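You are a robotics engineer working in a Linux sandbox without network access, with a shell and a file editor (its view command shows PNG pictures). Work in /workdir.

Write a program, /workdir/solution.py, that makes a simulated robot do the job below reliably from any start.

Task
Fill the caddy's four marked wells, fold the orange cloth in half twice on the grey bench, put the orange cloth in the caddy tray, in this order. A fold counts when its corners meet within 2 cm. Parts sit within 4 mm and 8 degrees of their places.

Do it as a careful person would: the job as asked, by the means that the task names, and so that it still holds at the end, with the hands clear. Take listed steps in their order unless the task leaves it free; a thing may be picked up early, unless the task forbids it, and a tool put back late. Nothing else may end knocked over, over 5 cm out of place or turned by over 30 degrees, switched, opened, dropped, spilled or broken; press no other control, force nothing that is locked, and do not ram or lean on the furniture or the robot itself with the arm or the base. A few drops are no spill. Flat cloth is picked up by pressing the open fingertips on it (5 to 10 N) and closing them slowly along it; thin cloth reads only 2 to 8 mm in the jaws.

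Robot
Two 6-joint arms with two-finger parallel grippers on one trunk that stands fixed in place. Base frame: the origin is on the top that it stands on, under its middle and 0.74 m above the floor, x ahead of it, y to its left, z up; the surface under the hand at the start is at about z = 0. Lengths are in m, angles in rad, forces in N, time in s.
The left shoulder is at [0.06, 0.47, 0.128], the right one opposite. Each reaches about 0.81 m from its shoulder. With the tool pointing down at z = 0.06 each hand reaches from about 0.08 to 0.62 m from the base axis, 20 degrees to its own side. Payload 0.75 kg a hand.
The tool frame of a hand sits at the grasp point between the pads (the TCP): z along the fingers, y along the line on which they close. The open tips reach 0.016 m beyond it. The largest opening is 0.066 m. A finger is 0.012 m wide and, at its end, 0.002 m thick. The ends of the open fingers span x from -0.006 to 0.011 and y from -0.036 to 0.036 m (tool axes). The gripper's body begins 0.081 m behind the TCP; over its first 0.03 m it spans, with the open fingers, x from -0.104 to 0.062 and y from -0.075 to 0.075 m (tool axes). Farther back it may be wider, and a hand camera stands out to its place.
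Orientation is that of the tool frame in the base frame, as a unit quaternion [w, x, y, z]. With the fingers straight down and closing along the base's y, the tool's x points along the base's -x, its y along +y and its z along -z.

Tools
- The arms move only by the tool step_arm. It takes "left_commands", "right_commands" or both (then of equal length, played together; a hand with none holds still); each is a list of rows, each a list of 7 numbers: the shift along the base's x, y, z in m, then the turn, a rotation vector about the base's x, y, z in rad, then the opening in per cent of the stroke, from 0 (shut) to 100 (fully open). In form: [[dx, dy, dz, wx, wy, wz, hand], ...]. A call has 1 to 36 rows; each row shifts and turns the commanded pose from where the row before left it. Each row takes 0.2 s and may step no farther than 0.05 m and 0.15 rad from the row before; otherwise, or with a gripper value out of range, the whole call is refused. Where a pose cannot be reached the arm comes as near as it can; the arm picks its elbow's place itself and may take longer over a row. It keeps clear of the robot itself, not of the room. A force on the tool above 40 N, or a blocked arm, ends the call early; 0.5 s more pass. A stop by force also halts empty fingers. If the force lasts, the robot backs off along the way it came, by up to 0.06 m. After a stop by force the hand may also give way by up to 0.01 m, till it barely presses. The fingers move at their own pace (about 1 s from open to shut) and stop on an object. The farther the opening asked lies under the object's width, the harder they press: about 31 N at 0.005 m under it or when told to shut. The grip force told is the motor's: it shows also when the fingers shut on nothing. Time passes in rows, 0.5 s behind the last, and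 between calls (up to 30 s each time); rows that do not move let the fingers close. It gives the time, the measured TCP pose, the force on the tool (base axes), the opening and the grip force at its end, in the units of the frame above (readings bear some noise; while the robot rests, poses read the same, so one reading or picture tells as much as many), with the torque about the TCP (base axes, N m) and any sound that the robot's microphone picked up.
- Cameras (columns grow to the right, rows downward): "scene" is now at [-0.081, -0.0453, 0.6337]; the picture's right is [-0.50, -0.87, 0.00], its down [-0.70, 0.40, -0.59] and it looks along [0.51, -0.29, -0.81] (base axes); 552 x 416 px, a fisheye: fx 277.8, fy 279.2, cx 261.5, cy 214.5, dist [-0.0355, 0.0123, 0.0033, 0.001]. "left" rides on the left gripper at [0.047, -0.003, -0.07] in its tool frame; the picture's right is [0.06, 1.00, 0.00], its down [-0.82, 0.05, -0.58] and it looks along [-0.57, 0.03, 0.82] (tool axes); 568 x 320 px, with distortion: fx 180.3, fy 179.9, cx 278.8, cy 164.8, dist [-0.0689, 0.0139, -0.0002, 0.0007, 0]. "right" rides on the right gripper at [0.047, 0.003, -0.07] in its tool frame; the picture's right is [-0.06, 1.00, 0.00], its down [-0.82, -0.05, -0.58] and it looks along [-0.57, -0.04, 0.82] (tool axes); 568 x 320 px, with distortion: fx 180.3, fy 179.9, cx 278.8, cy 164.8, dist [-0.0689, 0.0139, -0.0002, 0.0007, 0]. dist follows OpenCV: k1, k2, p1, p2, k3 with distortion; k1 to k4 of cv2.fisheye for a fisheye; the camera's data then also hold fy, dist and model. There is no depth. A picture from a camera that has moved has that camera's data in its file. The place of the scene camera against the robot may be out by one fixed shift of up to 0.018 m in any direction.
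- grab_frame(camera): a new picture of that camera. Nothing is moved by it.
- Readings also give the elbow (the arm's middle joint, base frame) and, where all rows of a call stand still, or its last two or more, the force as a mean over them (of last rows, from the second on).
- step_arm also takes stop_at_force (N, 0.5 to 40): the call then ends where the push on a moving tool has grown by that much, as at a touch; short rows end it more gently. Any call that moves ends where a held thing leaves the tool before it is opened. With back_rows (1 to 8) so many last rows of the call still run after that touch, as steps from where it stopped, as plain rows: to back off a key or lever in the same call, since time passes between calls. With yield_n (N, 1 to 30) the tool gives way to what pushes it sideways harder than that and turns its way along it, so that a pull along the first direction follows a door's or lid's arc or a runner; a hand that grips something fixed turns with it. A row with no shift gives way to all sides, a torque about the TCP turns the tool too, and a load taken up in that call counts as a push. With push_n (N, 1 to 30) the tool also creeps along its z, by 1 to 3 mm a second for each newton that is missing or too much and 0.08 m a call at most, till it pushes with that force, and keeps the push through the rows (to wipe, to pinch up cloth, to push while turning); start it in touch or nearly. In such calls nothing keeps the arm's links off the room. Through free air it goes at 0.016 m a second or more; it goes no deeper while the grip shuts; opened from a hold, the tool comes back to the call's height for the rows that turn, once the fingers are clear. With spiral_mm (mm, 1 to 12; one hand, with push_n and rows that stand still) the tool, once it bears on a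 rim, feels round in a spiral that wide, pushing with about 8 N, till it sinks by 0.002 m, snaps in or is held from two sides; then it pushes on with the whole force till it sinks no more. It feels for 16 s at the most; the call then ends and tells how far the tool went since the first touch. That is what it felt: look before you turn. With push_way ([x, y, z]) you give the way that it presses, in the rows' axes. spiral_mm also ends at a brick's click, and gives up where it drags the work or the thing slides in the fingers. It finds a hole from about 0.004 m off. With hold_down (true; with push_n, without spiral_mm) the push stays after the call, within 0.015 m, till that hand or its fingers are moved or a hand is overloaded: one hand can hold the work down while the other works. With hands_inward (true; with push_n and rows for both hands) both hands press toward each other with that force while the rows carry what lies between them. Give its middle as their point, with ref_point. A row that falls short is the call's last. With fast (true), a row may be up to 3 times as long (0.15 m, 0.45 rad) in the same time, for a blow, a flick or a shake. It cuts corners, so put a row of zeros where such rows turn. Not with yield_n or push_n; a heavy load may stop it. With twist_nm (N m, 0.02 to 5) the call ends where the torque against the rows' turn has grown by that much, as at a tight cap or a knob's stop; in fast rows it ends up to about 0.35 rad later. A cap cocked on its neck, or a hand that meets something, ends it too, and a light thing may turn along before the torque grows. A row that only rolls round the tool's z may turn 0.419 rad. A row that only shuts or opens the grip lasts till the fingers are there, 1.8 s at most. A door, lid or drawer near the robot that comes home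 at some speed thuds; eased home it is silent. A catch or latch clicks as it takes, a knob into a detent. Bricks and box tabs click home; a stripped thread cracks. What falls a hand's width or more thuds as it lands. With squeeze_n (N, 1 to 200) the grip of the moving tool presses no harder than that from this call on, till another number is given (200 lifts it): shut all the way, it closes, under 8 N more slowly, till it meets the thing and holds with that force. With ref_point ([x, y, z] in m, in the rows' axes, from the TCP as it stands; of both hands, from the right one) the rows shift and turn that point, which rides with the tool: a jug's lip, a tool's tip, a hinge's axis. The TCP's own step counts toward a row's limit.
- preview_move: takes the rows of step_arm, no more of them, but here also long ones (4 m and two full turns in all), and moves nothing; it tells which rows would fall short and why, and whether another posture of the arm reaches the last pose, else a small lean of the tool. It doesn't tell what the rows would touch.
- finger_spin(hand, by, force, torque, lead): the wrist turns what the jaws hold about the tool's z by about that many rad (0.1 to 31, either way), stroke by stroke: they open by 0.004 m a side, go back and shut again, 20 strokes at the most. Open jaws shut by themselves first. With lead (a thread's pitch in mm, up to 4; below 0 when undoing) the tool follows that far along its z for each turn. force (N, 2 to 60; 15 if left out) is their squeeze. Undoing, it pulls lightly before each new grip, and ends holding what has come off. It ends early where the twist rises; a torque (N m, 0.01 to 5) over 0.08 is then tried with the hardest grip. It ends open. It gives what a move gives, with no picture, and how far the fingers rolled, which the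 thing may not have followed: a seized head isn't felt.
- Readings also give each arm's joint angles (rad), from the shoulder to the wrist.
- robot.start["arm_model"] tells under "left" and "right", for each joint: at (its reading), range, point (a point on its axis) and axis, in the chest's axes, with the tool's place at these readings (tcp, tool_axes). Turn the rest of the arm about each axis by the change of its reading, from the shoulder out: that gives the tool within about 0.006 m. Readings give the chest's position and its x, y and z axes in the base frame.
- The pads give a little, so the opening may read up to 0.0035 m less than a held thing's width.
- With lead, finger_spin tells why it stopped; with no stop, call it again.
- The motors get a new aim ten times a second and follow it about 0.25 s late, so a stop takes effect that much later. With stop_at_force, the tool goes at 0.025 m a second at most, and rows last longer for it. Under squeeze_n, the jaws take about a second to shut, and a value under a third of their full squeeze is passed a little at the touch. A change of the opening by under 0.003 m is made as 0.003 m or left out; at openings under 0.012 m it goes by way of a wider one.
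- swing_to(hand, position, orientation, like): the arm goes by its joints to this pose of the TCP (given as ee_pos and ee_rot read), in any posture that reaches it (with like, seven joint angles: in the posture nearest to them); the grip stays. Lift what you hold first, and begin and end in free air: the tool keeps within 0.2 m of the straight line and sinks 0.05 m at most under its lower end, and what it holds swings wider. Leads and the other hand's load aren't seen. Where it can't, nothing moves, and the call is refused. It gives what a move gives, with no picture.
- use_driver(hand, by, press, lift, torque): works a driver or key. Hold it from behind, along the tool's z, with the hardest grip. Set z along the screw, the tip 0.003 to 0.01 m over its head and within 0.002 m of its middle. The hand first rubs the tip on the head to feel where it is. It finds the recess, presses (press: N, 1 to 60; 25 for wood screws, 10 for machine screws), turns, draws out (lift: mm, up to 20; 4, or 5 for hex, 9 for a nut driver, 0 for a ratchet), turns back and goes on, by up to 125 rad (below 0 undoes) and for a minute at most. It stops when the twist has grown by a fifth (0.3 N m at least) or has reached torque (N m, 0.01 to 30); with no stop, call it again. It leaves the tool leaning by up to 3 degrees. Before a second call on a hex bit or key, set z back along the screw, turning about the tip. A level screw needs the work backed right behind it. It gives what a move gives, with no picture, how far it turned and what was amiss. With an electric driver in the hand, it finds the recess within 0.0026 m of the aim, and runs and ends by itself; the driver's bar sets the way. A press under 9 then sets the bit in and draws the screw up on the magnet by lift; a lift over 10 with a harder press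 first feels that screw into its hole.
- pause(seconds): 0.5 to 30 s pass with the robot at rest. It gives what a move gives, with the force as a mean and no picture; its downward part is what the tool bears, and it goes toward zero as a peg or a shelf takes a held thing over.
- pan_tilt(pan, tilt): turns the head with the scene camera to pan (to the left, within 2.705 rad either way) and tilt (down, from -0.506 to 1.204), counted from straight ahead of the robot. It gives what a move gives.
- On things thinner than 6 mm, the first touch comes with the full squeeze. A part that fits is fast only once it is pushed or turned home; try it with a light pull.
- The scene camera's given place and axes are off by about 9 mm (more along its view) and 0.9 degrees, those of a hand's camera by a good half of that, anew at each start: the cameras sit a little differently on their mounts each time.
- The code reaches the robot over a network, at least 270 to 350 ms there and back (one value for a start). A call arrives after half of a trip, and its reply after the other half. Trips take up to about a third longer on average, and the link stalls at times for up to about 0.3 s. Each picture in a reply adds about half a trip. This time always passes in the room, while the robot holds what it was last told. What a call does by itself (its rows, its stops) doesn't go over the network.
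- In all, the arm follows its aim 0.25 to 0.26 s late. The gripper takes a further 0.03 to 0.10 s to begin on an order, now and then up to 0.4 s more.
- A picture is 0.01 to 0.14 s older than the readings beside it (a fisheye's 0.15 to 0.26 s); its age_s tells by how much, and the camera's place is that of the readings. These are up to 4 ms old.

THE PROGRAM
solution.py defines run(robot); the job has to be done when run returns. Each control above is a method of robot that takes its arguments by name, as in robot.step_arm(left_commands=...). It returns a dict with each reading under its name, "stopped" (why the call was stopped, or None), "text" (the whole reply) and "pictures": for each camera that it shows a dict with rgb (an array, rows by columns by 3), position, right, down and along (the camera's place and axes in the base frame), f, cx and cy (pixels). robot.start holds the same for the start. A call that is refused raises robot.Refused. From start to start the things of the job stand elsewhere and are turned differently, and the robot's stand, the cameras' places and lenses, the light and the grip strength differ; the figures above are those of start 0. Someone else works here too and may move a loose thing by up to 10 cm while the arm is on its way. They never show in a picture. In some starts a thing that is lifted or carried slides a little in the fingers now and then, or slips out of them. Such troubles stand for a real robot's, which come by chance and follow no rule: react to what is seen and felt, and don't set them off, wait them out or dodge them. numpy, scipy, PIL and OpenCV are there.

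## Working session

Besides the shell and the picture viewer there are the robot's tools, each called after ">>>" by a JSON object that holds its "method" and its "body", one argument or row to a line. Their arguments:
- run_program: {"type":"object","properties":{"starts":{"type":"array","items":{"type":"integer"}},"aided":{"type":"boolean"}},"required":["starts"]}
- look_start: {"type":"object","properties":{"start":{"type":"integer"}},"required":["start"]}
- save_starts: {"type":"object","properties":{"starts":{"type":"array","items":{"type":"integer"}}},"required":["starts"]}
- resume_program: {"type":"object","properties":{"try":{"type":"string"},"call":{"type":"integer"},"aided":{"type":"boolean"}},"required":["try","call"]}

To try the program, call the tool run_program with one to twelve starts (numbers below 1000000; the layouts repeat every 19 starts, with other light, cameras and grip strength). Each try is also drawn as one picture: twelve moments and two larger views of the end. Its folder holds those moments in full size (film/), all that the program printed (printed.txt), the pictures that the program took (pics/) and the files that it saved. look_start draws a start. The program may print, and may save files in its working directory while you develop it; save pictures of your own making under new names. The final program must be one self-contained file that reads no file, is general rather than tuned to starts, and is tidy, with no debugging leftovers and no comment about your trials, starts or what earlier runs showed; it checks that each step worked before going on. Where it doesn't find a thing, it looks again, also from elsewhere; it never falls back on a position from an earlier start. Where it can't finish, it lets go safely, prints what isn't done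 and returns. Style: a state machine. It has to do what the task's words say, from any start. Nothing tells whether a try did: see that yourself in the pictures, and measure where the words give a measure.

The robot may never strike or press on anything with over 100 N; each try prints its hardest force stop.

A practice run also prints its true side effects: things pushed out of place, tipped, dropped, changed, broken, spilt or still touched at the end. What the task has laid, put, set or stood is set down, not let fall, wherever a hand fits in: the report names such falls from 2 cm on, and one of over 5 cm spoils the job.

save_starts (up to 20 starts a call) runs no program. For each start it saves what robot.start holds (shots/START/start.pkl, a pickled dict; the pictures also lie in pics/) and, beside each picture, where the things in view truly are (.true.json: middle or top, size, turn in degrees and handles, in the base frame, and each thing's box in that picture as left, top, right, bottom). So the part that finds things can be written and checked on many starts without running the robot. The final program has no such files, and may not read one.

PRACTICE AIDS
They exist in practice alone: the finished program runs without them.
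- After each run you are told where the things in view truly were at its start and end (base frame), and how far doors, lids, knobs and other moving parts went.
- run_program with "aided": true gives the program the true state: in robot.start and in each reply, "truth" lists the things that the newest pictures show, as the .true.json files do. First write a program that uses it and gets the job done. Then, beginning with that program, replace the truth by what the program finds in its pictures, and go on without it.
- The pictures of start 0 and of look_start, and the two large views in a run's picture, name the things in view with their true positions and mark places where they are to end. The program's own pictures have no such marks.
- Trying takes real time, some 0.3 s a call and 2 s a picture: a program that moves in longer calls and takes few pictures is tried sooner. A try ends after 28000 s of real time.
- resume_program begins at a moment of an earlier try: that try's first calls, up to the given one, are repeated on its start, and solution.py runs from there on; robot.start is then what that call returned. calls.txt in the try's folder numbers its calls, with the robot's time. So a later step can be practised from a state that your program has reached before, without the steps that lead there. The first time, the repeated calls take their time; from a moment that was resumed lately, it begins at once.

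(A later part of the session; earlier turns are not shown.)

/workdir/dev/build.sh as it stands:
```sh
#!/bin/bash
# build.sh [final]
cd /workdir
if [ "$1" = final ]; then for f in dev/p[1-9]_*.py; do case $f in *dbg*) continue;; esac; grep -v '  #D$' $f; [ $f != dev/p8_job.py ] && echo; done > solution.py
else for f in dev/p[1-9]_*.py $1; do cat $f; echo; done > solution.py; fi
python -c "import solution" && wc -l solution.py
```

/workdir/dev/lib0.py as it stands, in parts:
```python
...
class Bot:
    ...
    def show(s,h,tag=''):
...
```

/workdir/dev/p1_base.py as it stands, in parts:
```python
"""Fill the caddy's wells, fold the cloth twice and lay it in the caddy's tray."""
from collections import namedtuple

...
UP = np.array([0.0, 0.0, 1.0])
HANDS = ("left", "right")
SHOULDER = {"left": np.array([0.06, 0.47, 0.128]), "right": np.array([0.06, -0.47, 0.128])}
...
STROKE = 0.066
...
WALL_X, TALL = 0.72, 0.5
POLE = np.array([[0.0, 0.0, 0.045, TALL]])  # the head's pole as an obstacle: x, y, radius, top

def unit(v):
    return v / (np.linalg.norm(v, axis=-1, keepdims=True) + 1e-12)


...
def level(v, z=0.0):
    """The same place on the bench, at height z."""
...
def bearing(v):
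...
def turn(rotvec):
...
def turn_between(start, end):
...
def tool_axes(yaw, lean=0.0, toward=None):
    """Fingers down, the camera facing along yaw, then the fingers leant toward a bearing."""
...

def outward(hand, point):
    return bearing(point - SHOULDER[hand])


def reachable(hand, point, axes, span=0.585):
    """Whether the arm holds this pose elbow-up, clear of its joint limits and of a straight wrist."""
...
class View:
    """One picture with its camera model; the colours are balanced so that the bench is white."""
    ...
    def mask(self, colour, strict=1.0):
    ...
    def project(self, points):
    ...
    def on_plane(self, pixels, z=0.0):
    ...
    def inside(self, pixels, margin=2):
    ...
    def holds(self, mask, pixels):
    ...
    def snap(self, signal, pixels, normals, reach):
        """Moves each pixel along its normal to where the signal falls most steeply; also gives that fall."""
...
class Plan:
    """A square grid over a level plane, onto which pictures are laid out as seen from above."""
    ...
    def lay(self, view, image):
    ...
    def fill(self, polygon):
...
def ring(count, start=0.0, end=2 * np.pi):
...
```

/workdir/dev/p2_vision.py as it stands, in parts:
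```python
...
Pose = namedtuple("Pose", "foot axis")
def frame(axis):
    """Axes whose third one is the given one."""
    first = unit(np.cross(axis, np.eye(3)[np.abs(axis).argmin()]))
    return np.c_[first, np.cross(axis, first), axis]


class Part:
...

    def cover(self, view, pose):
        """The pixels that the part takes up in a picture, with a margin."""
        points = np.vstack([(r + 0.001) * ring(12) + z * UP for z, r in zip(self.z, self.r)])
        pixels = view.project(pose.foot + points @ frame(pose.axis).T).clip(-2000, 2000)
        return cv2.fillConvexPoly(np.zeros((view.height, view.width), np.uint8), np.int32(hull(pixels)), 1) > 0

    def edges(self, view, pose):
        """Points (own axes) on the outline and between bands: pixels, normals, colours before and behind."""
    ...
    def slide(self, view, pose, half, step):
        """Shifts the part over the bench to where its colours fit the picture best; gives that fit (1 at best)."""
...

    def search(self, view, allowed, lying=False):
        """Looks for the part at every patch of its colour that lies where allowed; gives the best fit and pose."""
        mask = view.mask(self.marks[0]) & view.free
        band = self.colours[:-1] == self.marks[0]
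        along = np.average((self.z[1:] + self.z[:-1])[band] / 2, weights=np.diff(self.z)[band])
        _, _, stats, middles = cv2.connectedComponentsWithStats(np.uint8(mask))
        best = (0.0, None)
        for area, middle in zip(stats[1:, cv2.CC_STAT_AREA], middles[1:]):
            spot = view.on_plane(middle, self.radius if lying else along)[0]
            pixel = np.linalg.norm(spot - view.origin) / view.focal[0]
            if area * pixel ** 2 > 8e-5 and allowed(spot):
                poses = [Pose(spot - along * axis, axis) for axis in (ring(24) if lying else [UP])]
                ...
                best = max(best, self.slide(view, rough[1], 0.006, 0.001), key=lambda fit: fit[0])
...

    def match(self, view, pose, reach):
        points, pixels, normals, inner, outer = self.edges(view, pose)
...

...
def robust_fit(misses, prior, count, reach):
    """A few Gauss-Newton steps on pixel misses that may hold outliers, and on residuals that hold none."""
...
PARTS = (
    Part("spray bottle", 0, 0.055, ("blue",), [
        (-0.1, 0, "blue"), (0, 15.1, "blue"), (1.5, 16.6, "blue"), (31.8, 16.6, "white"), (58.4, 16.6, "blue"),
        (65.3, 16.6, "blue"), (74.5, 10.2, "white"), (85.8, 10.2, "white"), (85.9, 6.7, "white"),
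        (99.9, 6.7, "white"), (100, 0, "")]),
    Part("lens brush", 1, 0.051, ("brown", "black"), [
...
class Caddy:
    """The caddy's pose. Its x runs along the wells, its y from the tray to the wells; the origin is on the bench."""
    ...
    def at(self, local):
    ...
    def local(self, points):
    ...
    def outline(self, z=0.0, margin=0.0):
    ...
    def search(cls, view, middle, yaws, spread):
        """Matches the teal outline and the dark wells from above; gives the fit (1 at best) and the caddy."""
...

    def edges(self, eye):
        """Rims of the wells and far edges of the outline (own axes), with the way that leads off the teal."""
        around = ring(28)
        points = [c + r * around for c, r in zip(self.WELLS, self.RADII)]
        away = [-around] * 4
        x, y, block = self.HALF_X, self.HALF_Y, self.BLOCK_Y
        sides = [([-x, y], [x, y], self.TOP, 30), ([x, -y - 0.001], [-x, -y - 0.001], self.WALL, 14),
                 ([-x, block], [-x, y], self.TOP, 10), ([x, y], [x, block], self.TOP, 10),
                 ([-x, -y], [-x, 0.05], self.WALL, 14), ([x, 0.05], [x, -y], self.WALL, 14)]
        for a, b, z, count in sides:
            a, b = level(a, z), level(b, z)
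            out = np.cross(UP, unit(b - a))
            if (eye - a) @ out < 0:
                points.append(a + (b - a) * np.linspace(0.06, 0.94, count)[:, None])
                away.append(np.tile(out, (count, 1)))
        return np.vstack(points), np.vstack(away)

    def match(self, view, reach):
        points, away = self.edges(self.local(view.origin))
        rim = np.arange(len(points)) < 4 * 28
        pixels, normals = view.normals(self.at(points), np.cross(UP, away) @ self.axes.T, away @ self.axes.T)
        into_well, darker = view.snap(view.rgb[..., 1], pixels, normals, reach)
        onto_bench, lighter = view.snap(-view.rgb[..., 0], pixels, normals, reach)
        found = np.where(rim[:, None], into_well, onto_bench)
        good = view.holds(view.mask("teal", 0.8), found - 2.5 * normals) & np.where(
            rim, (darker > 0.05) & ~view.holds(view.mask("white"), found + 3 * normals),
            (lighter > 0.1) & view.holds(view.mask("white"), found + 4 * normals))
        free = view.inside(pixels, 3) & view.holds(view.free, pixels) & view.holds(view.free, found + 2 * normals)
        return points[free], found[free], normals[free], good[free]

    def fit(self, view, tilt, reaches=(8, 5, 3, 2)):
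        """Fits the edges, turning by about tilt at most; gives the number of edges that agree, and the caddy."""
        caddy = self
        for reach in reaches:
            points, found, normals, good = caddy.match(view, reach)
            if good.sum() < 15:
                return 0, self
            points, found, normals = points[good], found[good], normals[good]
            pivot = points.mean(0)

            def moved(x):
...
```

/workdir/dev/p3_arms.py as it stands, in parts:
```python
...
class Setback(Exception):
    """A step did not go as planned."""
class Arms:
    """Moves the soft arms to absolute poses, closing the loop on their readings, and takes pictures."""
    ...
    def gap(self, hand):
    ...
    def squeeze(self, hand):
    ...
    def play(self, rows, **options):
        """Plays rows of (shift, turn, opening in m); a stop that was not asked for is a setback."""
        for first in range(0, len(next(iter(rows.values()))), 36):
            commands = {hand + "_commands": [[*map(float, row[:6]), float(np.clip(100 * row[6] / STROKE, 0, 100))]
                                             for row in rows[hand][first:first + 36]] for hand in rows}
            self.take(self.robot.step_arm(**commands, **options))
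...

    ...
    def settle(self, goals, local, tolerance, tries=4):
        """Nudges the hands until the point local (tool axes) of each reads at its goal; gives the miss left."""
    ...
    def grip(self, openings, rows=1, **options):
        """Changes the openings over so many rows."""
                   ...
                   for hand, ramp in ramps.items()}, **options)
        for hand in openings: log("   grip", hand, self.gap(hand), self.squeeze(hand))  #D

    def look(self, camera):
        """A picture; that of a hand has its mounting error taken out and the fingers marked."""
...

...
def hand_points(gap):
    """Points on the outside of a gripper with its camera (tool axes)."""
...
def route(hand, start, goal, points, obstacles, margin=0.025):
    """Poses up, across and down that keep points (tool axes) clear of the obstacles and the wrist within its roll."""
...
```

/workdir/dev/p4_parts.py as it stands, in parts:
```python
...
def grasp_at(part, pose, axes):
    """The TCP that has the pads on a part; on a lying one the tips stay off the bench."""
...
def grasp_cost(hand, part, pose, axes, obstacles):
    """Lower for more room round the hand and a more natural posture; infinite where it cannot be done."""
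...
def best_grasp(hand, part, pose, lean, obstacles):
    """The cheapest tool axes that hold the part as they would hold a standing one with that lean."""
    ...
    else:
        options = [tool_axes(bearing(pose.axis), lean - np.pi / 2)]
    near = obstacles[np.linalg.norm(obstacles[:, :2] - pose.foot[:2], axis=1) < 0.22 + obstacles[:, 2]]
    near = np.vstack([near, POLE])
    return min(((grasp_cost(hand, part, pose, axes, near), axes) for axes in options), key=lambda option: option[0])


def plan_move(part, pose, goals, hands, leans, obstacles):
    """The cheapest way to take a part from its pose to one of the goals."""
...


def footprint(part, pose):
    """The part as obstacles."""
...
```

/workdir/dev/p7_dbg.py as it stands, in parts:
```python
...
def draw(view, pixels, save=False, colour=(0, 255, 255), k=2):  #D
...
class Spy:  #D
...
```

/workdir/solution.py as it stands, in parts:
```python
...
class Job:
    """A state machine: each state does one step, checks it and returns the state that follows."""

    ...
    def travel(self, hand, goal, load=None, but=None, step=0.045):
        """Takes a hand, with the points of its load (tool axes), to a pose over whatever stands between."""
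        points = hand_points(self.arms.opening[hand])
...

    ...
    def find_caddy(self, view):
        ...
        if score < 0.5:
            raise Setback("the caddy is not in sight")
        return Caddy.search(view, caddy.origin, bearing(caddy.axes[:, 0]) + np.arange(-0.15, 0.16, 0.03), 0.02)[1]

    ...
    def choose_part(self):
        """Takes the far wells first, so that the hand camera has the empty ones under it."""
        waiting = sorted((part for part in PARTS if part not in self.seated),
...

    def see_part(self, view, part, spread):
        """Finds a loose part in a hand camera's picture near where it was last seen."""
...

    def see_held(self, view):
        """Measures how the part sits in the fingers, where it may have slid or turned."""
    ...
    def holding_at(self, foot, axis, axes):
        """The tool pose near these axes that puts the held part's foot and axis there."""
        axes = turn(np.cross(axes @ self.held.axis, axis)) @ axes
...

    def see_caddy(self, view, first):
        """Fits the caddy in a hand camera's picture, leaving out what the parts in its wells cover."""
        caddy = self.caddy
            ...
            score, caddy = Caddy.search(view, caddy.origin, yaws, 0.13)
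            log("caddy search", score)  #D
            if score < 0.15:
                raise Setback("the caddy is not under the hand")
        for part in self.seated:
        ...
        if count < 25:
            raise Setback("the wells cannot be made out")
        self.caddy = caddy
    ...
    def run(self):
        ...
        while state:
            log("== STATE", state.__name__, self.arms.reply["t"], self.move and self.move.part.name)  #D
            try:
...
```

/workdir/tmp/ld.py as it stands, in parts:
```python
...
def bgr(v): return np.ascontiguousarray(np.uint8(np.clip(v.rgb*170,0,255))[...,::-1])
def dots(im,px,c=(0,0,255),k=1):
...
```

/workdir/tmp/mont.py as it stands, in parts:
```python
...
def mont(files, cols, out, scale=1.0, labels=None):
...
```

View /workdir/tmp/a.png

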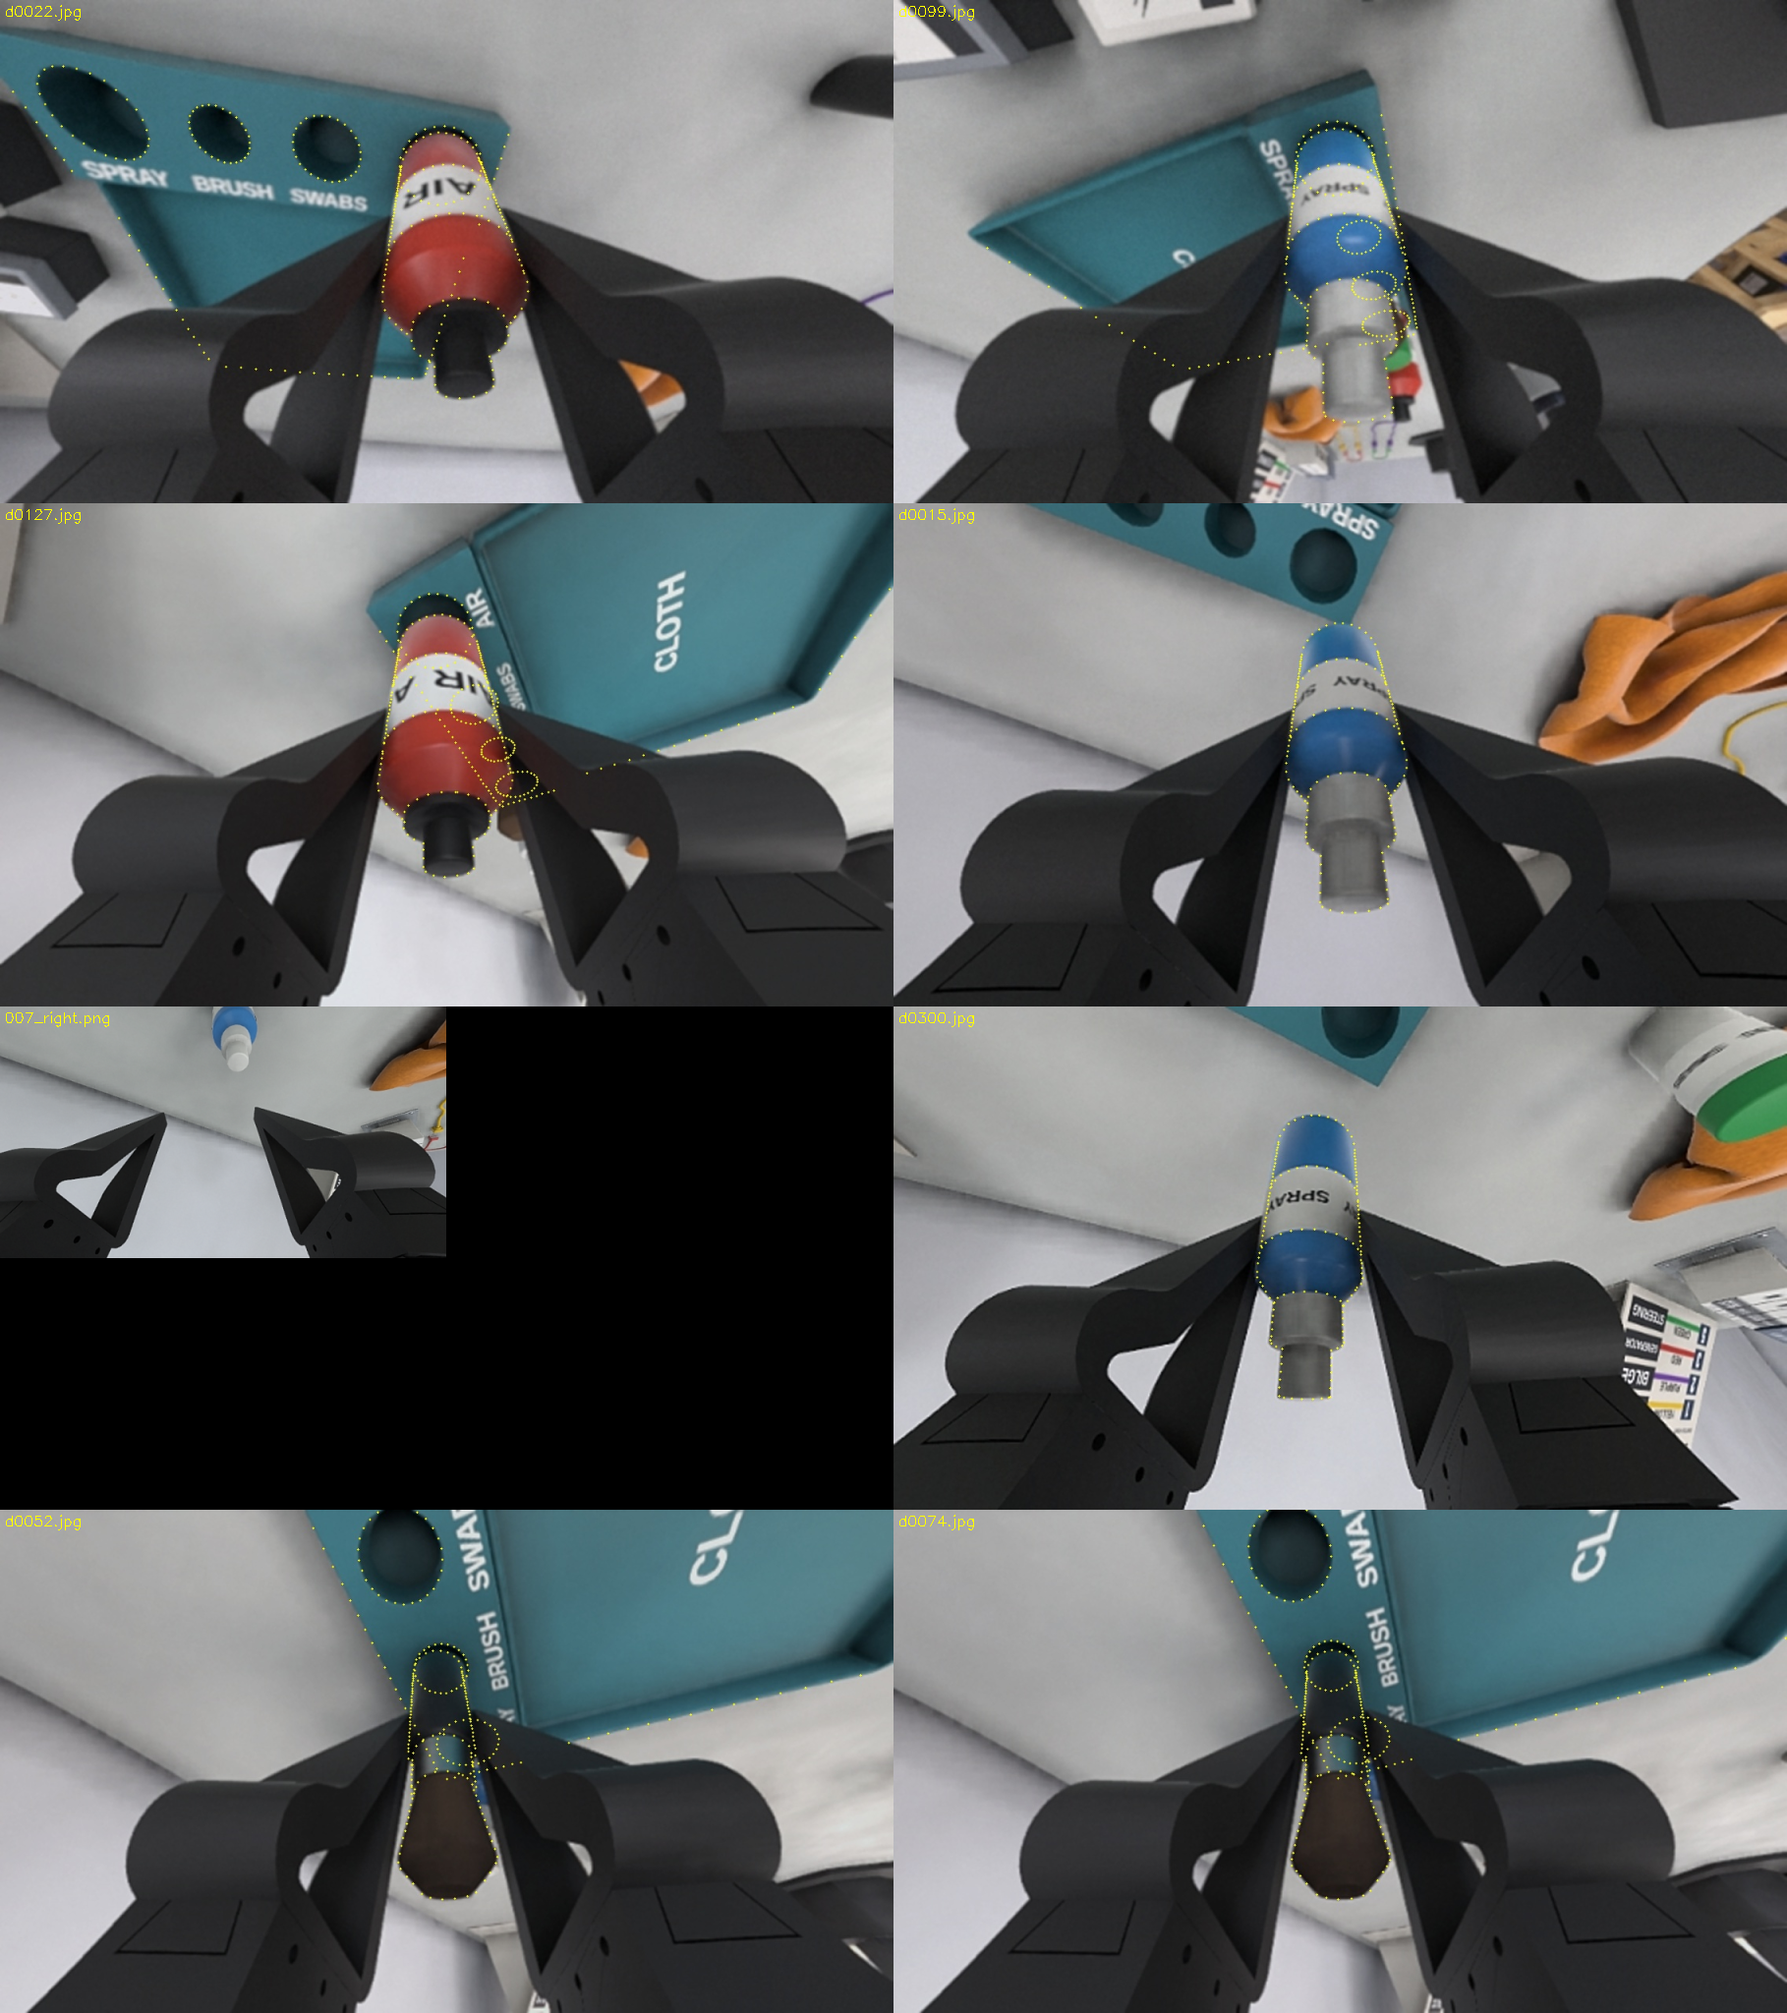

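```bash
cd /workdir; python - <<'E'
s=open('/workdir/dev/p2_vision.py').read()
s=s.replace('''        """The pixels that the part takes up in a picture, with a margin."""
        points = np.vstack([(r + 0.001) * ring(12) + z * UP for z, r in zip(self.z, self.r)])''','''        """The pixels that the part takes up in a picture."""
        points = np.vstack([(r + margin) * ring(16) + z * UP for z, r in zip(self.z, self.r)])''').replace("def cover(self, view, pose):","def cover(self, view, pose, margin=0.0):")
a=s.index("    def search(self, view, allowed"); b=s.index("    def match(self, view, pose, reach)")
s=s[:a]+'''    def search(self, view, doubt, lying=False):
        """Tries every patch of the part's colour; gives the best fit, less doubt(place), and its pose."""
        band = self.colours[:-1] == self.marks[0]
        along = np.average((self.z[1:] + self.z[:-1])[band] / 2, weights=np.diff(self.z)[band])
        _, _, stats, middles = cv2.connectedComponentsWithStats(np.uint8(view.mask(self.marks[0]) & view.free))
        best = (0.0, None)
        for area, middle in zip(stats[1:, cv2.CC_STAT_AREA], middles[1:]):
            spot = view.on_plane(middle, self.radius if lying else along)[0]
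            pixel = np.linalg.norm(spot - view.origin) / view.focal[0]
            if area * pixel ** 2 > 8e-5 and 0 < spot[0] < WALL_X and doubt(spot) < 1:
                poses = [Pose(spot - along * axis, axis) for axis in (ring(24) if lying else [UP])]
                _, rough = max((self.slide(view, pose, 0.032, 0.004) for pose in poses), key=first)
                score, pose = self.slide(view, rough, 0.006, 0.001)
                best = max(best, (score - doubt(spot), pose), key=first)
        return best

'''+s[b:]
a=s.index("    def edges(self, eye):")
s=s[:a]+'''    def edges(self, eye):
        """Points on the top edges (own axes), the way that leads off each, and what is seen beyond it."""
        around = ring(36)
        points = [c + r * around for c, r in zip(self.WELLS, self.RADII)]
        away, beyond = [-around] * 4, ["well"] * 4 * len(around)
        x, y, block = self.HALF_X, self.HALF_Y, self.BLOCK_Y
        sides = [([-x, y], [x, y], self.TOP, 40), ([x, -y - 0.001], [-x, -y - 0.001], self.WALL, 14),
                 ([-x, block], [-x, y], self.TOP, 12), ([x, y], [x, block], self.TOP, 12),
                 ([-x, -y], [-x, 0.05], self.WALL, 14), ([x, 0.05], [x, -y], self.WALL, 14)]
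        for a, b, z, count in sides:
            a, b = level(a, z), level(b, z)
            out = np.cross(UP, unit(b - a))
            if (eye - a) @ out < 0 or z == self.TOP:
                points.append(a + (b - a) * np.linspace(0.06, 0.94, count)[:, None])
                away.append(np.tile(out, (count, 1)))
                beyond += ["bench" if (eye - a) @ out < 0 else "side"] * count
        return np.vstack(points), np.vstack(away), np.array(beyond)

    def match(self, view, reach):
        points, away, beyond = self.edges(self.local(view.origin))
        pixels, normals = view.normals(self.at(points), np.cross(UP, away) @ self.axes.T, away @ self.axes.T)
        teal, found, good = view.mask("teal", 0.7), pixels.copy(), np.zeros(len(points), bool)
        for kind, signal, least, behind, step in (("well", view.rgb[..., 1], 0.05, view.val < 0.6, 1.0),
                                                  ("bench", -view.rgb[..., 0], 0.1, view.mask("white"), 4.0),
                                                  ("side", view.rgb, 0.05, teal, 2.5)):
            these = beyond == kind
            if these.any():
                found[these], fall = view.snap(signal, pixels[these], normals[these], reach)
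                good[these] = (fall > least) & view.holds(behind, found[these] + step * normals[these])
        good &= view.holds(teal, found - 2.5 * normals) & view.inside(pixels, 3)
        good &= view.holds(view.free, pixels) & view.holds(view.free, found + normals)
        return points[good], found[good], normals[good]

    def fit(self, view, well, leeway):
        """Fits the edges, the given well being off by about leeway; gives the number that agree, and the caddy."""
        caddy, pivot = self, self.WELLS[well]
        for reach in (10, 7, 5, 3, 2) if leeway > 0.003 else (5, 3, 2):
            points, found, normals = caddy.match(view, reach)
            if len(points) < 8:
                return 0, self

            def moved(x):
                axes = turn(x[3:]) @ caddy.axes
                return Caddy(caddy.at(pivot) + x[:3] - axes @ pivot, axes)

            def misses(x):
                return ((view.project(moved(x).at(points)) - found) * normals).sum(1)

            def prior(x):
                other = moved(x)
                return np.r_[other.at(pivot) - self.at(pivot), 0.2 * turn_between(self.axes, other.axes)] / leeway

            shift = robust_fit(misses, prior, 6, reach)
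            agree, caddy = (np.abs(misses(shift)) < 0.8).sum(), moved(shift)
        return agree, caddy

'''
s=s.replace("    first = unit(np.cross(axis, np.eye(3)[np.abs(axis).argmin()]))\n    return np.c_[first, np.cross(axis, first), axis]","    across = unit(np.cross(axis, np.eye(3)[np.abs(axis).argmin()]))\n    return np.c_[across, np.cross(axis, across), axis]")
open('/workdir/dev/p2_vision.py','w').write(s)
s=open('/workdir/dev/p1_base.py').read()
s=s.replace("def unit(v):",'''def first(pair):
    return pair[0]


def unit(v):''')
open('/workdir/dev/p1_base.py','w').write(s)
s=open('/workdir/dev/p3_arms.py').read()
s=s.replace("for first in range(0, len(next(iter(rows.values()))), 36):","for begin in range(0, len(next(iter(rows.values()))), 36):").replace("rows[hand][first:first + 36]","rows[hand][begin:begin + 36]")
s=s.replace('''    def look(self, camera):''','''    def touch(self, hands, force):
        """Lets the hands sink until they press down with that force."""
        for _ in range(4):
            before = {hand: self.pose[hand][0][2] for hand in hands}
            self.press({hand: self.opening[hand] for hand in hands}, force, 3)
            if all(before[hand] - self.pose[hand][0][2] < 0.003 for hand in hands):
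                return
        raise Setback("the hand found nothing to rest on")

    def press(self, openings, force, rows):
        """Changes the openings while the hands keep pressing down."""
        try:
            self.grip(openings, rows, push_n=force, push_way=[0, 0, -1])
        finally:
            for hand in openings:
                self.aim[hand] = (self.pose[hand][0] - (0 if self.reply["stopped"] else 0.008) * UP, self.aim[hand][1])

    def look(self, camera):''')
s=s.replace('''for hand in openings: log("   grip", hand, self.gap(hand), self.squeeze(hand))''','''for hand in openings: log("   grip", hand, self.gap(hand), self.squeeze(hand), self.pose[hand][0], self.reply[hand + "_wrist_force"])''')
open('/workdir/dev/p3_arms.py','w').write(s)
s=open('/workdir/dev/p4_parts.py').read()
s=s.replace("return min(((grasp_cost(hand, part, pose, axes, near), axes) for axes in options), key=lambda option: option[0])","return min(((grasp_cost(hand, part, pose, axes, near), axes) for axes in options), key=first)")
s=s.replace('''def plan_move(part, pose, goals, hands, leans, obstacles):''','''def plan_move(part, pose, goals, hands, leans, obstacles):''')
s=s.replace('''        options = [tool_axes(bearing(pose.axis), lean - np.pi / 2)]''','''        options = [tool_axes(bearing(pose.axis) + flip, side * (lean - np.pi / 2))
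                   for flip, side in ((0, 1), (np.pi, 1)) if flip == 0 or lean > 1.5]''')
s=s.replace('''        options = [tool_axes(bearing(pose.axis) + flip, side * (lean - np.pi / 2))
                   for flip, side in ((0, 1), (np.pi, 1)) if flip == 0 or lean > 1.5]''','''        options = [tool_axes(bearing(pose.axis), lean - np.pi / 2)]''')
s+='''
def free_spots(obstacles, caddy, wish, count):
    """Places on the bare bench with room round them, near the place wished for and apart from one another."""
    spots = np.array([[x, y, 0.0] for x in np.arange(0.12, 0.6, 0.02) for y in np.arange(-0.34, 0.36, 0.02)])
    spots = spots[(np.abs(caddy.local(spots)[:, :2]) > [Caddy.HALF_X, Caddy.HALF_Y]).any(1)]
    room = (np.linalg.norm(spots[:, None, :2] - obstacles[:, :2], axis=2) - obstacles[:, 2]).min(1)
    chosen = []
    for index in np.argsort(np.linalg.norm(spots - wish, axis=1) - 6 * np.minimum(room, 0.07)):
        if room[index] > 0.03 and all(np.linalg.norm(spots[index] - spot) > 0.06 for spot in chosen):
            chosen.append(spots[index])
    return chosen[:count]

'''
open('/workdir/dev/p4_parts.py','w').write(s)
E
cat > dev/p8_job.py <<'E'
# ---------------------------------------------------------------- the job

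PARK = {"left": (np.array([0.22, 0.5, 0.25]), tool_axes(0.0)), "right": (np.array([0.25, -0.47, 0.25]), tool_axes(0.0))}
LOOKOUTS = (("right", (0.28, -0.2, 0.3)), ("left", (0.28, 0.15, 0.3)), ("right", (0.45, -0.2, 0.26)),
            ("left", (0.45, 0.15, 0.26)))


class Job:
    """A state machine: each state does one step, checks it and returns the state that follows."""

    def __init__(self, robot):
        self.arms = Arms(robot)
        self.caddy = None
        self.parts = {}                 # where each part was last seen
        self.seated = set()
        self.misses = []                # (part, place) where a closer look did not find it
        self.tries = Counter()
        self.move = None                # the move under way
        self.held = None                # pose of the held part in tool axes
        self.clutter = np.zeros((0, 4))

    # ------------------------------------------------------------ shared steps

    def obstacles(self, but=None):
        rows = [POLE, self.clutter] + [footprint(part, pose) for part, pose in self.parts.items() if part is not but]
        if self.caddy is not None:
            corners = self.caddy.outline(margin=-0.004)
            for a, b in zip(corners, np.roll(corners, 1, axis=0)):
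                rows += [[[*spot[:2], 0.004, Caddy.TOP]] for spot in np.linspace(a, b, 12)]
        return np.vstack(rows)

    def travel(self, hand, goal, load=None, but=None, step=0.045):
        """Takes a hand, with the points of its load (tool axes), to a pose over whatever stands between."""
        points = hand_points(self.arms.opening[hand])
        points = points if load is None else np.vstack([points, load])
        self.arms.move({hand: route(hand, self.arms.pose[hand], goal, points, self.obstacles(but))}, step)

    def park(self):
        arms, paths = self.arms, {}
        for hand in HANDS:
            tcp, axes = arms.pose[hand]
            if np.linalg.norm(tcp - PARK[hand][0]) > 0.04:
                start = (level(tcp, max(tcp[2], 0.2)), axes)
                poses = route(hand, start, PARK[hand], hand_points(STROKE), self.obstacles())
                paths[hand] = [start] + poses + poses[-1:] * (4 - len(poses))
        if paths:
            arms.move(paths, 0.048)

    def overview(self):
        """Parks the hands and takes a scene picture, in which the caddy is found anew."""
        self.park()
        for pan in (0.0, -0.45, 0.45):
            self.arms.head(pan, 1.0)
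            view = self.arms.look("scene")
            score, caddy = Caddy.search(view, np.array([0.38, -0.1, 0.0]), np.arange(0, 6.28, 0.17), 0.33)
            log("overview caddy", score)  #D
            if score > 0.35:
                yaws = bearing(caddy.axes[:, 0]) + np.arange(-0.15, 0.16, 0.03)
                self.place_caddy(Caddy.search(view, caddy.origin, yaws, 0.02)[1])
                return view
        raise Setback("the caddy is not in sight")

    def place_caddy(self, caddy):
        self.caddy = caddy
        self.parts.update({part: caddy.seat(part) for part in self.seated})

    def map_clutter(self, view):
        """Notes where the bench is not bare, leaving out the caddy and the parts."""
        plan = Plan((0.36, 0.0), 0.62, 0.004)
        known = np.any([view.mask("teal", 0.5)] + [part.cover(view, pose, 0.008) for part, pose in self.parts.items()], 0)
        busy = (plan.lay(view, ~view.mask("white") & ~known) > 0.5) & (plan.fill(self.caddy.outline(margin=0.03)) == 0)
        busy &= (plan.points[..., 0] > 0.08) & (plan.points[..., 0] < WALL_X - 0.03)
        spots, counts = np.unique(np.round(plan.points[busy][:, :2] / 0.02), axis=0, return_counts=True)
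        spots = 0.02 * spots[counts > 2]
        soft = view.holds(view.mask("orange"), view.project(np.c_[spots, np.zeros(len(spots))]))
        self.clutter = np.c_[spots, np.full(len(spots), 0.01), np.where(soft, 0.03, 0.042)]

    # ------------------------------------------------------------ filling the wells

    def locate(self, view, part):
        """Looks for a loose part anywhere in a picture, standing or lying."""
        def doubt(spot):
            failed = sum(other is part and np.linalg.norm(level(spot - place)) < 0.06 for other, place in self.misses)
            return 0.1 * failed + (0.3 if abs(spot[1]) > 0.42 else 0) + (1 if abs(spot[1]) > 0.7 else 0)

        score, pose = part.search(view, doubt)
        if score < 0.6 or self.tries[part]:
            fallen = part.search(view, doubt, lying=True)
            log("lying", fallen)  #D
            score, pose = max((score, pose), (fallen[0] - 0.05, fallen[1]), key=first)
        log("locate", part.name, score, pose)  #D
        if score > 0.42:
            self.parts[part] = pose

    def in_well(self, view, part):
        """Whether the picture shows the part standing in its well."""
        free, view.free = view.free, view.free & ~view.mask("teal", 0.5)
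        score, _ = part.slide(view, self.caddy.seat(part), 0.007, 0.001)
        view.free = free
        log("in_well", part.name, score)  #D
        return score > 0.35

    def survey(self):
        view = self.overview()
        self.seated = {part for part in self.seated if self.in_well(view, part)}
        self.parts = {part: self.caddy.seat(part) for part in self.seated}
        for part in PARTS:
            if part not in self.seated:
                self.locate(view, part)
        self.map_clutter(view)
        if len(self.seated) == len(PARTS):
            return self.survey_cloth
        return self.choose_part if len(self.parts) == len(PARTS) else self.search_bench

    def search_bench(self):
        """Looks through the hand cameras for the parts that the scene camera does not show."""
        for hand, point in LOOKOUTS:
            missing = [part for part in PARTS if part not in self.parts]
            if missing:
                self.arms.opening[hand] = STROKE
                self.travel(hand, (np.array(point), tool_axes(outward(hand, np.array(point)), 0.1)))
                view = self.arms.look(hand)
                for part in missing:
                    self.locate(view, part)
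                self.park()
        return self.choose_part

    def plan_for(self, part):
        """Straight into the well if that is comfortable, else first to a better place or back onto its foot."""
        pose, obstacles = self.parts[part], self.obstacles(part)
        if pose.axis[2] < 0.7:
            spots = free_spots(obstacles, self.caddy, level(pose.foot), 4)
            move = plan_move(part, pose, [Pose(spot, UP) for spot in spots], HANDS, (0.95, 1.05, 1.15), obstacles)
            turned = [Pose(spot + part.radius * UP - part.grip * axis, axis) for spot in spots[:2] for axis in ring(10)]
            if not np.isfinite(move.cost):
                turned = [goal for goal in turned if any(
                    best_grasp(hand, part, goal, 1.0, obstacles)[0] < 5 for hand in HANDS)]
                move = plan_move(part, pose, turned, HANDS, (1.57, 1.3, 1.85, 1.05, 2.1), obstacles)
            return move
        move = plan_move(part, pose, [self.caddy.seat(part)], ["right"], (0.2, 0.1, 0.0, 0.3, 0.4, 0.5, 0.6), obstacles)
        if move.cost > 6:
            spots = free_spots(obstacles, self.caddy, np.array([0.25, -0.1, 0.0]), 3)
            goals = [Pose(spot, UP) for spot in spots if np.linalg.norm(spot - pose.foot) > 0.06]
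            relay = plan_move(part, pose, goals, HANDS, (0.2, 0.0, 0.4, 0.6, 0.8), obstacles)
            move = min(move, relay._replace(cost=relay.cost + 6 + 3 * self.tries[part]), key=first)
        return move

    def choose_part(self):
        """Takes the far wells first, so that the hand camera has the empty ones under it."""
        waiting = [part for part in self.parts if part not in self.seated and self.tries[part] < 9]
        for part in sorted(waiting, key=lambda part: -np.linalg.norm(self.caddy.seat(part).foot - SHOULDER["right"])):
            self.move = self.plan_for(part)
            log("plan", part.name, self.move.cost, self.move.hand, self.move.goal)  #D
            if np.isfinite(self.move.cost):
                self.tries[part] += 1
                return self.approach_part
        return None

    def see_part(self, view, part, tracking):
        """Finds a loose part in a hand camera's picture, where it was last seen or near there."""
        def upright(pose):
            return np.r_[pose.axis[:2] / 0.05, pose.foot[2] / 0.012]

        def fallen(pose):
            return np.r_[pose.axis[2] / 0.1, (pose.foot[2] - part.radius) / 0.012]

        last = self.parts[part]
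        best = part.fit(view, last, upright if last.axis[2] > 0.7 else fallen) if tracking else (0.0, None)
        for lying in (False, True):
            if best[0] < 0.5:
                score, pose = part.search(view, lambda spot: int(np.linalg.norm(level(spot - last.foot)) > 0.18), lying)
                if score > 0.35:
                    best = max(best, part.fit(view, pose, fallen if lying else upright), key=first)
        log("see_part", part.name, best)  #D
        if best[1]: draw(view, part.edges(view, best[1])[1])  #D
        return best[1] if best[0] > 0.4 else None

    def approach_part(self):
        """Looks at the part from above and from close by, and plans anew if it is not as it was planned for."""
        _, part, hand, axes, _, _ = self.move
        arms = self.arms
        if np.linalg.norm(arms.pose[other_hand(hand)][0] - PARK[other_hand(hand)][0]) > 0.04:
            self.park()
        arms.opening[hand] = STROKE
        for close in (False, True):
            last = self.parts[part]
            tcp = grasp_at(part, last, axes)
            if close:
                arms.move({hand: [(level(tcp, arms.pose[hand][0][2]), axes), (tcp + 0.04 * UP, axes)]}, 0.025, 1.0)
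            else:
                self.travel(hand, (tcp + 0.095 * axes[:, 2] / axes[2, 2], axes))
            pose = self.see_part(arms.look(hand), part, close)
            if pose is None:
                self.misses.append((part, last.foot))
                return self.survey
            self.parts[part] = pose
            moved = np.linalg.norm(level(pose.foot - last.foot))
            if moved > (0.015 if close else 0.05) or pose.axis @ last.axis < 0.97:
                arms.shift({hand: 0.06 * close * UP})
                return self.choose_part
        return self.grip_part

    def grip_part(self):
        _, part, hand, axes, _, _ = self.move
        arms, pose = self.arms, self.parts[part]
        if pose.axis[2] < 0.7:
            axes = turn(np.cross(axes[:, 1], unit(axes[:, 1] - pose.axis * (axes[:, 1] @ pose.axis)))) @ axes
        tcp = grasp_at(part, pose, axes)
        arms.opening[hand] = min(STROKE, part.width + 0.02)
        arms.move({hand: [(level(tcp, arms.pose[hand][0][2]), axes), (tcp, axes)]}, 0.015, 1.0)
        arms.settle({hand: tcp}, np.zeros(3), np.array([0.002, 0.002, 0.003]))
        tcp, axes = arms.pose[hand]
        self.held = Pose((pose.foot - tcp) @ axes * [1, 0, 1], unit(pose.axis @ axes * [1, 0, 1]))
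        arms.grip({hand: part.width + 0.004})
        arms.grip({hand: 0.0})
        self.check_grip()
        return self.carry_part

    def check_grip(self):
        if abs(self.arms.gap(self.move.hand) - self.move.part.width) > 0.009:
            raise Setback(f"the {self.move.part.name} is not in the fingers")

    def see_held(self, view):
        """Measures how the part sits in the fingers, where it may have slid or turned; gives its pose."""
        self.check_grip()
        part, (tcp, axes) = self.move.part, self.arms.pose[self.move.hand]
        last = Pose(tcp + axes @ self.held.foot, axes @ self.held.axis)
        up = (tcp - last.foot) @ last.axis

        def prior(pose):
            off = (pose.foot + up * pose.axis - last.foot - up * last.axis) @ axes
            return np.r_[off / [0.004, 0.0015, 0.008], (pose.axis - last.axis) @ axes / [0.08, 0.04, 0.08]]

        best = part.fit(view, last, prior, (6, 4, 3, 2))
        for slid, turned in ((0.007, 0), (0, 0.15), (0, -0.15), (0.015, 0), (0.01, 0.3), (0.01, -0.3), (-0.007, 0)):
            if best[0] < 0.5:
                axis = turn(turned * axes[:, 1]) @ last.axis
                guess = Pose(last.foot + up * last.axis - (up + slid) * axis, axis)
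                best = max(best, part.fit(view, guess, prior, (10, 6, 3, 2)), key=first)
        share, pose = best if best[0] > 0.3 else (0.0, last)
        log("see_held", round(best[0], 2), (1000 * self.held.foot).round(1), "->", (1000 * (pose.foot - tcp) @ axes).round(1), np.degrees(pose.axis @ axes).round(1))  #D
        draw(view, part.edges(view, pose)[1])  #D
        self.held = Pose((pose.foot - tcp) @ axes, pose.axis @ axes)
        view.free &= ~part.cover(view, pose)
        return pose

    def holding_at(self, foot, axis, axes):
        """The tool pose near these axes that puts the held part's foot and axis there."""
        axes = turn(np.cross(axes @ self.held.axis, axis)) @ axes
        return foot - axes @ self.held.foot, axes

    def load(self):
        """Points round both ends of the held part (tool axes)."""
        part, (foot, axis) = self.move.part, self.held
        return np.vstack([end + part.radius * ring(8) @ frame(axis).T for end in (foot, foot + part.height * axis)])

    def carry_part(self):
        _, part, hand, _, axes, goal = self.move
        arms = self.arms
        arms.shift({hand: 0.05 * UP}, 0.015)
        self.see_held(arms.look(hand))
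        if np.linalg.norm(goal.foot - self.caddy.seat(part).foot) > 0.03:
            return self.stand_part
        tcp, axes = self.holding_at(goal.foot + 0.075 * UP, goal.axis, axes)
        lean = np.arccos(-axes[2, 2])
        for less in (lean - 0.15, lean - 0.3, 0.0):
            steep = turn(max(less, 0.0) * axes[:, 1]) @ axes
            if reachable(hand, tcp, steep):
                break
        self.travel(hand, (tcp - 0.03 * level(steep[:, 2]), steep), self.load(), part, 0.03)
        view = arms.look(hand)
        self.see_held(view)
        yaws = bearing(self.caddy.axes[:, 0]) + np.arange(-0.6, 0.61, 0.05)
        score, caddy = Caddy.search(view, self.caddy.origin, yaws, 0.13)
        log("caddy search", score)  #D
        if score < 0.08:
            raise Setback("the caddy is not under the hand")
        self.see_caddy(view, caddy, 0.012)
        seat = self.caddy.seat(part)
        if np.linalg.norm(seat.foot - goal.foot) > 0.05:
            cost, axes = best_grasp(hand, part, seat, lean, self.obstacles(part))
            if not np.isfinite(cost):
                raise Setback("the well is out of reach")
        self.travel(hand, self.holding_at(seat.foot + 0.05 * seat.axis, seat.axis, axes), self.load(), part, 0.02)
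        return self.align_part

    def see_caddy(self, view, caddy, leeway):
        """Fits the caddy in a hand camera's picture, leaving out what the parts in its wells cover."""
        for part in self.seated:
            view.free &= ~part.cover(view, caddy.seat(part), 0.002)
        count, caddy = caddy.fit(view, self.move.part.well, leeway)
        log("see_caddy", count, caddy.at(Caddy.WELLS[self.move.part.well]), np.degrees(caddy.axes[:2, 2]).round(1))  #D
        draw(view, view.project(caddy.at(caddy.edges(caddy.local(view.origin))[0])))  #D
        draw(view, caddy.match(view, 2)[1], colour=(0, 0, 255))  #D
        if count < (25 if leeway > 0.003 else 10):
            raise Setback("the wells cannot be made out")
        self.place_caddy(caddy)

    def see_offset(self, leeway):
        """From one picture of both: the held part's foot and axis against the mouth of its well (caddy axes)."""
        view = self.arms.look(self.move.hand)
        pose = self.see_held(view)
        self.see_caddy(view, self.caddy, leeway)
        miss, axis = self.caddy.local(pose.foot) - Caddy.WELLS[self.move.part.well], pose.axis @ self.caddy.axes
        log("OFFSET", (1000 * miss).round(1), np.degrees(axis[:2]).round(1))  #D
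        return miss, np.linalg.norm(axis[:2])

    def align_part(self):
        """Brings the foot just over the well, upright."""
        part, hand, arms = self.move.part, self.move.hand, self.arms
        for look in range(6):
            miss, lean = self.see_offset(0.002 if look else 0.006)
            if np.linalg.norm(miss[:2]) < 0.0009 + 0.0002 * look and miss[2] < 0.008 and lean < 0.06:
                break
            mouth, up = self.caddy.at(Caddy.WELLS[part.well]), self.caddy.axes[:, 2]
            if lean > 0.03 or np.linalg.norm(miss[:2]) > 0.004:
                arms.move({hand: [self.holding_at(mouth + 0.016 * up, up, arms.pose[hand][1])]}, 0.015, 1.0)
            arms.settle({hand: mouth + 0.005 * up}, self.held.foot, np.array([0.0006, 0.0006, 0.002]), 6)
        return self.seat_part

    def seat_part(self):
        """Lowers the part into the well, and lets go only when it is seen to be in."""
        part, hand, arms = self.move.part, self.move.hand, self.arms
        mouth, up = self.caddy.at(Caddy.WELLS[part.well]), self.caddy.axes[:, 2]
        for depth in (0.0, 0.004, 0.011):
            arms.settle({hand: mouth - depth * up}, self.held.foot, np.array([0.001, 0.001, 0.002]), 1)
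        miss, _ = self.see_offset(0.002)
        if miss[2] > -0.005 or np.linalg.norm(miss[:2]) > 0.005:
            arms.shift({hand: 0.04 * UP}, 0.01)
            self.tries[part] += 1
            if self.tries[part] >= 9:
                raise Setback(f"the {part.name} does not go into its well")
            return self.align_part
        arms.settle({hand: self.caddy.seat(part).foot}, self.held.foot, np.array([0.004, 0.004, 0.002]), 2)
        self.seated.add(part)
        self.parts[part] = self.caddy.seat(part)
        return self.release_part

    def stand_part(self):
        """Sets the held part down on the bench."""
        _, part, hand, _, axes, goal = self.move
        self.travel(hand, self.holding_at(goal.foot + 0.03 * UP, goal.axis, axes), self.load(), part, 0.03)
        self.see_held(self.arms.look(hand))
        self.arms.move({hand: [self.holding_at(goal.foot + 0.012 * UP, goal.axis, axes)]}, 0.01, 1.0)
        self.arms.touch([hand], 3)
        self.parts[part] = goal
        return self.release_part

    def release_part(self):
        part, hand, arms = self.move.part, self.move.hand, self.arms
        self.held = None
        arms.grip({hand: part.width + 0.014}, 3)
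        arms.shift({hand: 0.09 * UP}, 0.02)
        return self.survey

    def survey_cloth(self):
        return None

    # ------------------------------------------------------------ setbacks

    def recover(self):
        """Puts back a part that is still held, frees the hands and starts from a new look."""
        arms = self.arms
        if self.held is not None and arms.gap(self.move.hand) > 0.012 and self.tries["put back"] < self.tries["setback"]:
            self.tries["put back"] = self.tries["setback"] + 1
            arms.shift({self.move.hand: 0.04 * UP}, 0.02)
            self.move = self.move._replace(place=self.move.pick, goal=self.parts[self.move.part])
            return self.stand_part
        self.held = None
        arms.grip({hand: max(arms.gap(hand), 0.045) for hand in HANDS})
        return self.survey

    def run(self):
        state = self.survey
        while state and self.tries["setback"] < 6:
            log("== STATE", state.__name__, self.arms.reply["t"], self.move and self.move.part.name)  #D
            try:
                state = state()
            except Setback as setback:
                log("SETBACK", setback)  #D
                self.tries["setback"] += 1
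                state = self.recover


def run(robot):
    robot = Spy(robot)  #D
    Job(robot).run()
E
python - <<'E'
s=open('/workdir/dev/p1_base.py').read()
s=s.replace("from collections import namedtuple","from collections import Counter, namedtuple")
s=s.replace("def outward(hand, point):",'''def other_hand(hand):
    return HANDS[1 - HANDS.index(hand)]


def outward(hand, point):''')
open('/workdir/dev/p1_base.py','w').write(s)
E
dev/build.sh; python - <<'E'
exec(open('/workdir/tmp/ld.py').read())
def log(*a): print(*a)
print(turn(0.3*tool_axes(0,0.3)[:,1])@tool_axes(0,0.3))
ims=[]
for run in ['runs/009_start0','runs/009_start1','runs/009_start8','runs/009_start15']:
    f=sorted(glob.glob(run+'/pics/*scene.json'))[1]; s=json.load(open(f)); s['rgb']=cv2.imread(f[:-4]+'png')[...,::-1]
    v=View(s); j=Job.__new__(Job); j.seated=set(); j.parts={}; j.misses=[]; j.tries=Counter(); j.clutter=np.zeros((0,4))
    class A: 
        head=lambda *a:0; look=lambda *a:v
    j.arms=A(); j.park=lambda:0; t=time.time(); j.survey(); print(time.time()-t)
    im=cv2.resize(bgr(v),None,fx=1.7,fy=1.7); dots(im,v.project(j.clutter[:,:3]*[1,1,0]),(0,0,255),1.7); 
    for p in v.project(j.clutter[:,:3]*[1,1,0]): cv2.circle(im,tuple(np.int32(p*1.7)),2,(0,0,255),-1)
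    for p in v.project(np.array(free_spots(j.obstacles(),j.caddy,np.array([0.25,-0.1,0]),3))): cv2.circle(im,tuple(np.int32(p*1.7)),5,(0,255,0),-1)
    ims.append(im[100:600])
mont(ims,2,'tmp/a.png',1)
E
```

```text
1192 solution.py
[[-1. -0.  0.]
 [-0.  1.  0.]
 [-0.  0. -1.]]
overview caddy 0.765522281481418
locate spray bottle 0.9051588772783085 Pose(foot=array([ 0.3056, -0.1277,  0.    ]), axis=array([0., 0., 1.]))
locate lens brush 0.7262632665461194 Pose(foot=array([ 0.1429, -0.0527, -0.    ]), axis=array([0., 0., 1.]))
locate swab tube 0.9986740761372874 Pose(foot=array([ 0.4069, -0.0361, -0.    ]), axis=array([0., 0., 1.]))
locate air duster 0.7577144910901331 Pose(foot=array([ 0.229 , -0.0568,  0.    ]), axis=array([0., 0., 1.]))
2.816689968109131
overview caddy 0.8501610366162499
locate spray bottle 0.9398945202049547 Pose(foot=array([ 0.5385, -0.0774,  0.    ]), axis=array([0., 0., 1.]))
locate lens brush 0.7750044285579145 Pose(foot=array([ 0.1794,  0.0814, -0.    ]), axis=array([0., 0., 1.]))
locate swab tube 0.983720560012916 Pose(foot=array([ 0.3912,  0.0216, -0.    ]), axis=array([0., 0., 1.]))
locate air duster 0.6776904530068879 Pose(foot=array([ 0.1974, -0.0081,  0.    ]), axis=array([0., 0., 1.]))
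1.778773546218872
overview caddy 0.8445002825292145
locate spray bottle 0.8941955536800658 Pose(foot=array([ 0.3095, -0.0478,  0.    ]), axis=array([0., 0., 1.]))
locate lens brush 0.790688742067551 Pose(foot=array([ 0.4011, -0.0049, -0.    ]), axis=array([0., 0., 1.]))
locate swab tube 1.0306372875571734 Pose(foot=array([ 0.1759,  0.0573, -0.    ]), axis=array([0., 0., 1.]))
locate air duster 0.7105663942300768 Pose(foot=array([ 0.1368, -0.0917,  0.    ]), axis=array([0., 0., 1.]))
1.8785171508789062
overview caddy 0.8229203277156769
locate spray bottle 0.894812292162017 Pose(foot=array([ 0.4022, -0.0832,  0.    ]), axis=array([0., 0., 1.]))
locate lens brush 0.816577100010337 Pose(foot=array([ 0.1811, -0.2431, -0.    ]), axis=array([0., 0., 1.]))
locate swab tube 1.0006921790538343 Pose(foot=array([ 0.2207, -0.1069, -0.    ]), axis=array([0., 0., 1.]))
locate air duster 0.7696267015480065 Pose(foot=array([ 0.2096, -0.1716,  0.    ]), axis=array([0., 0., 1.]))
2.689335346221924
```

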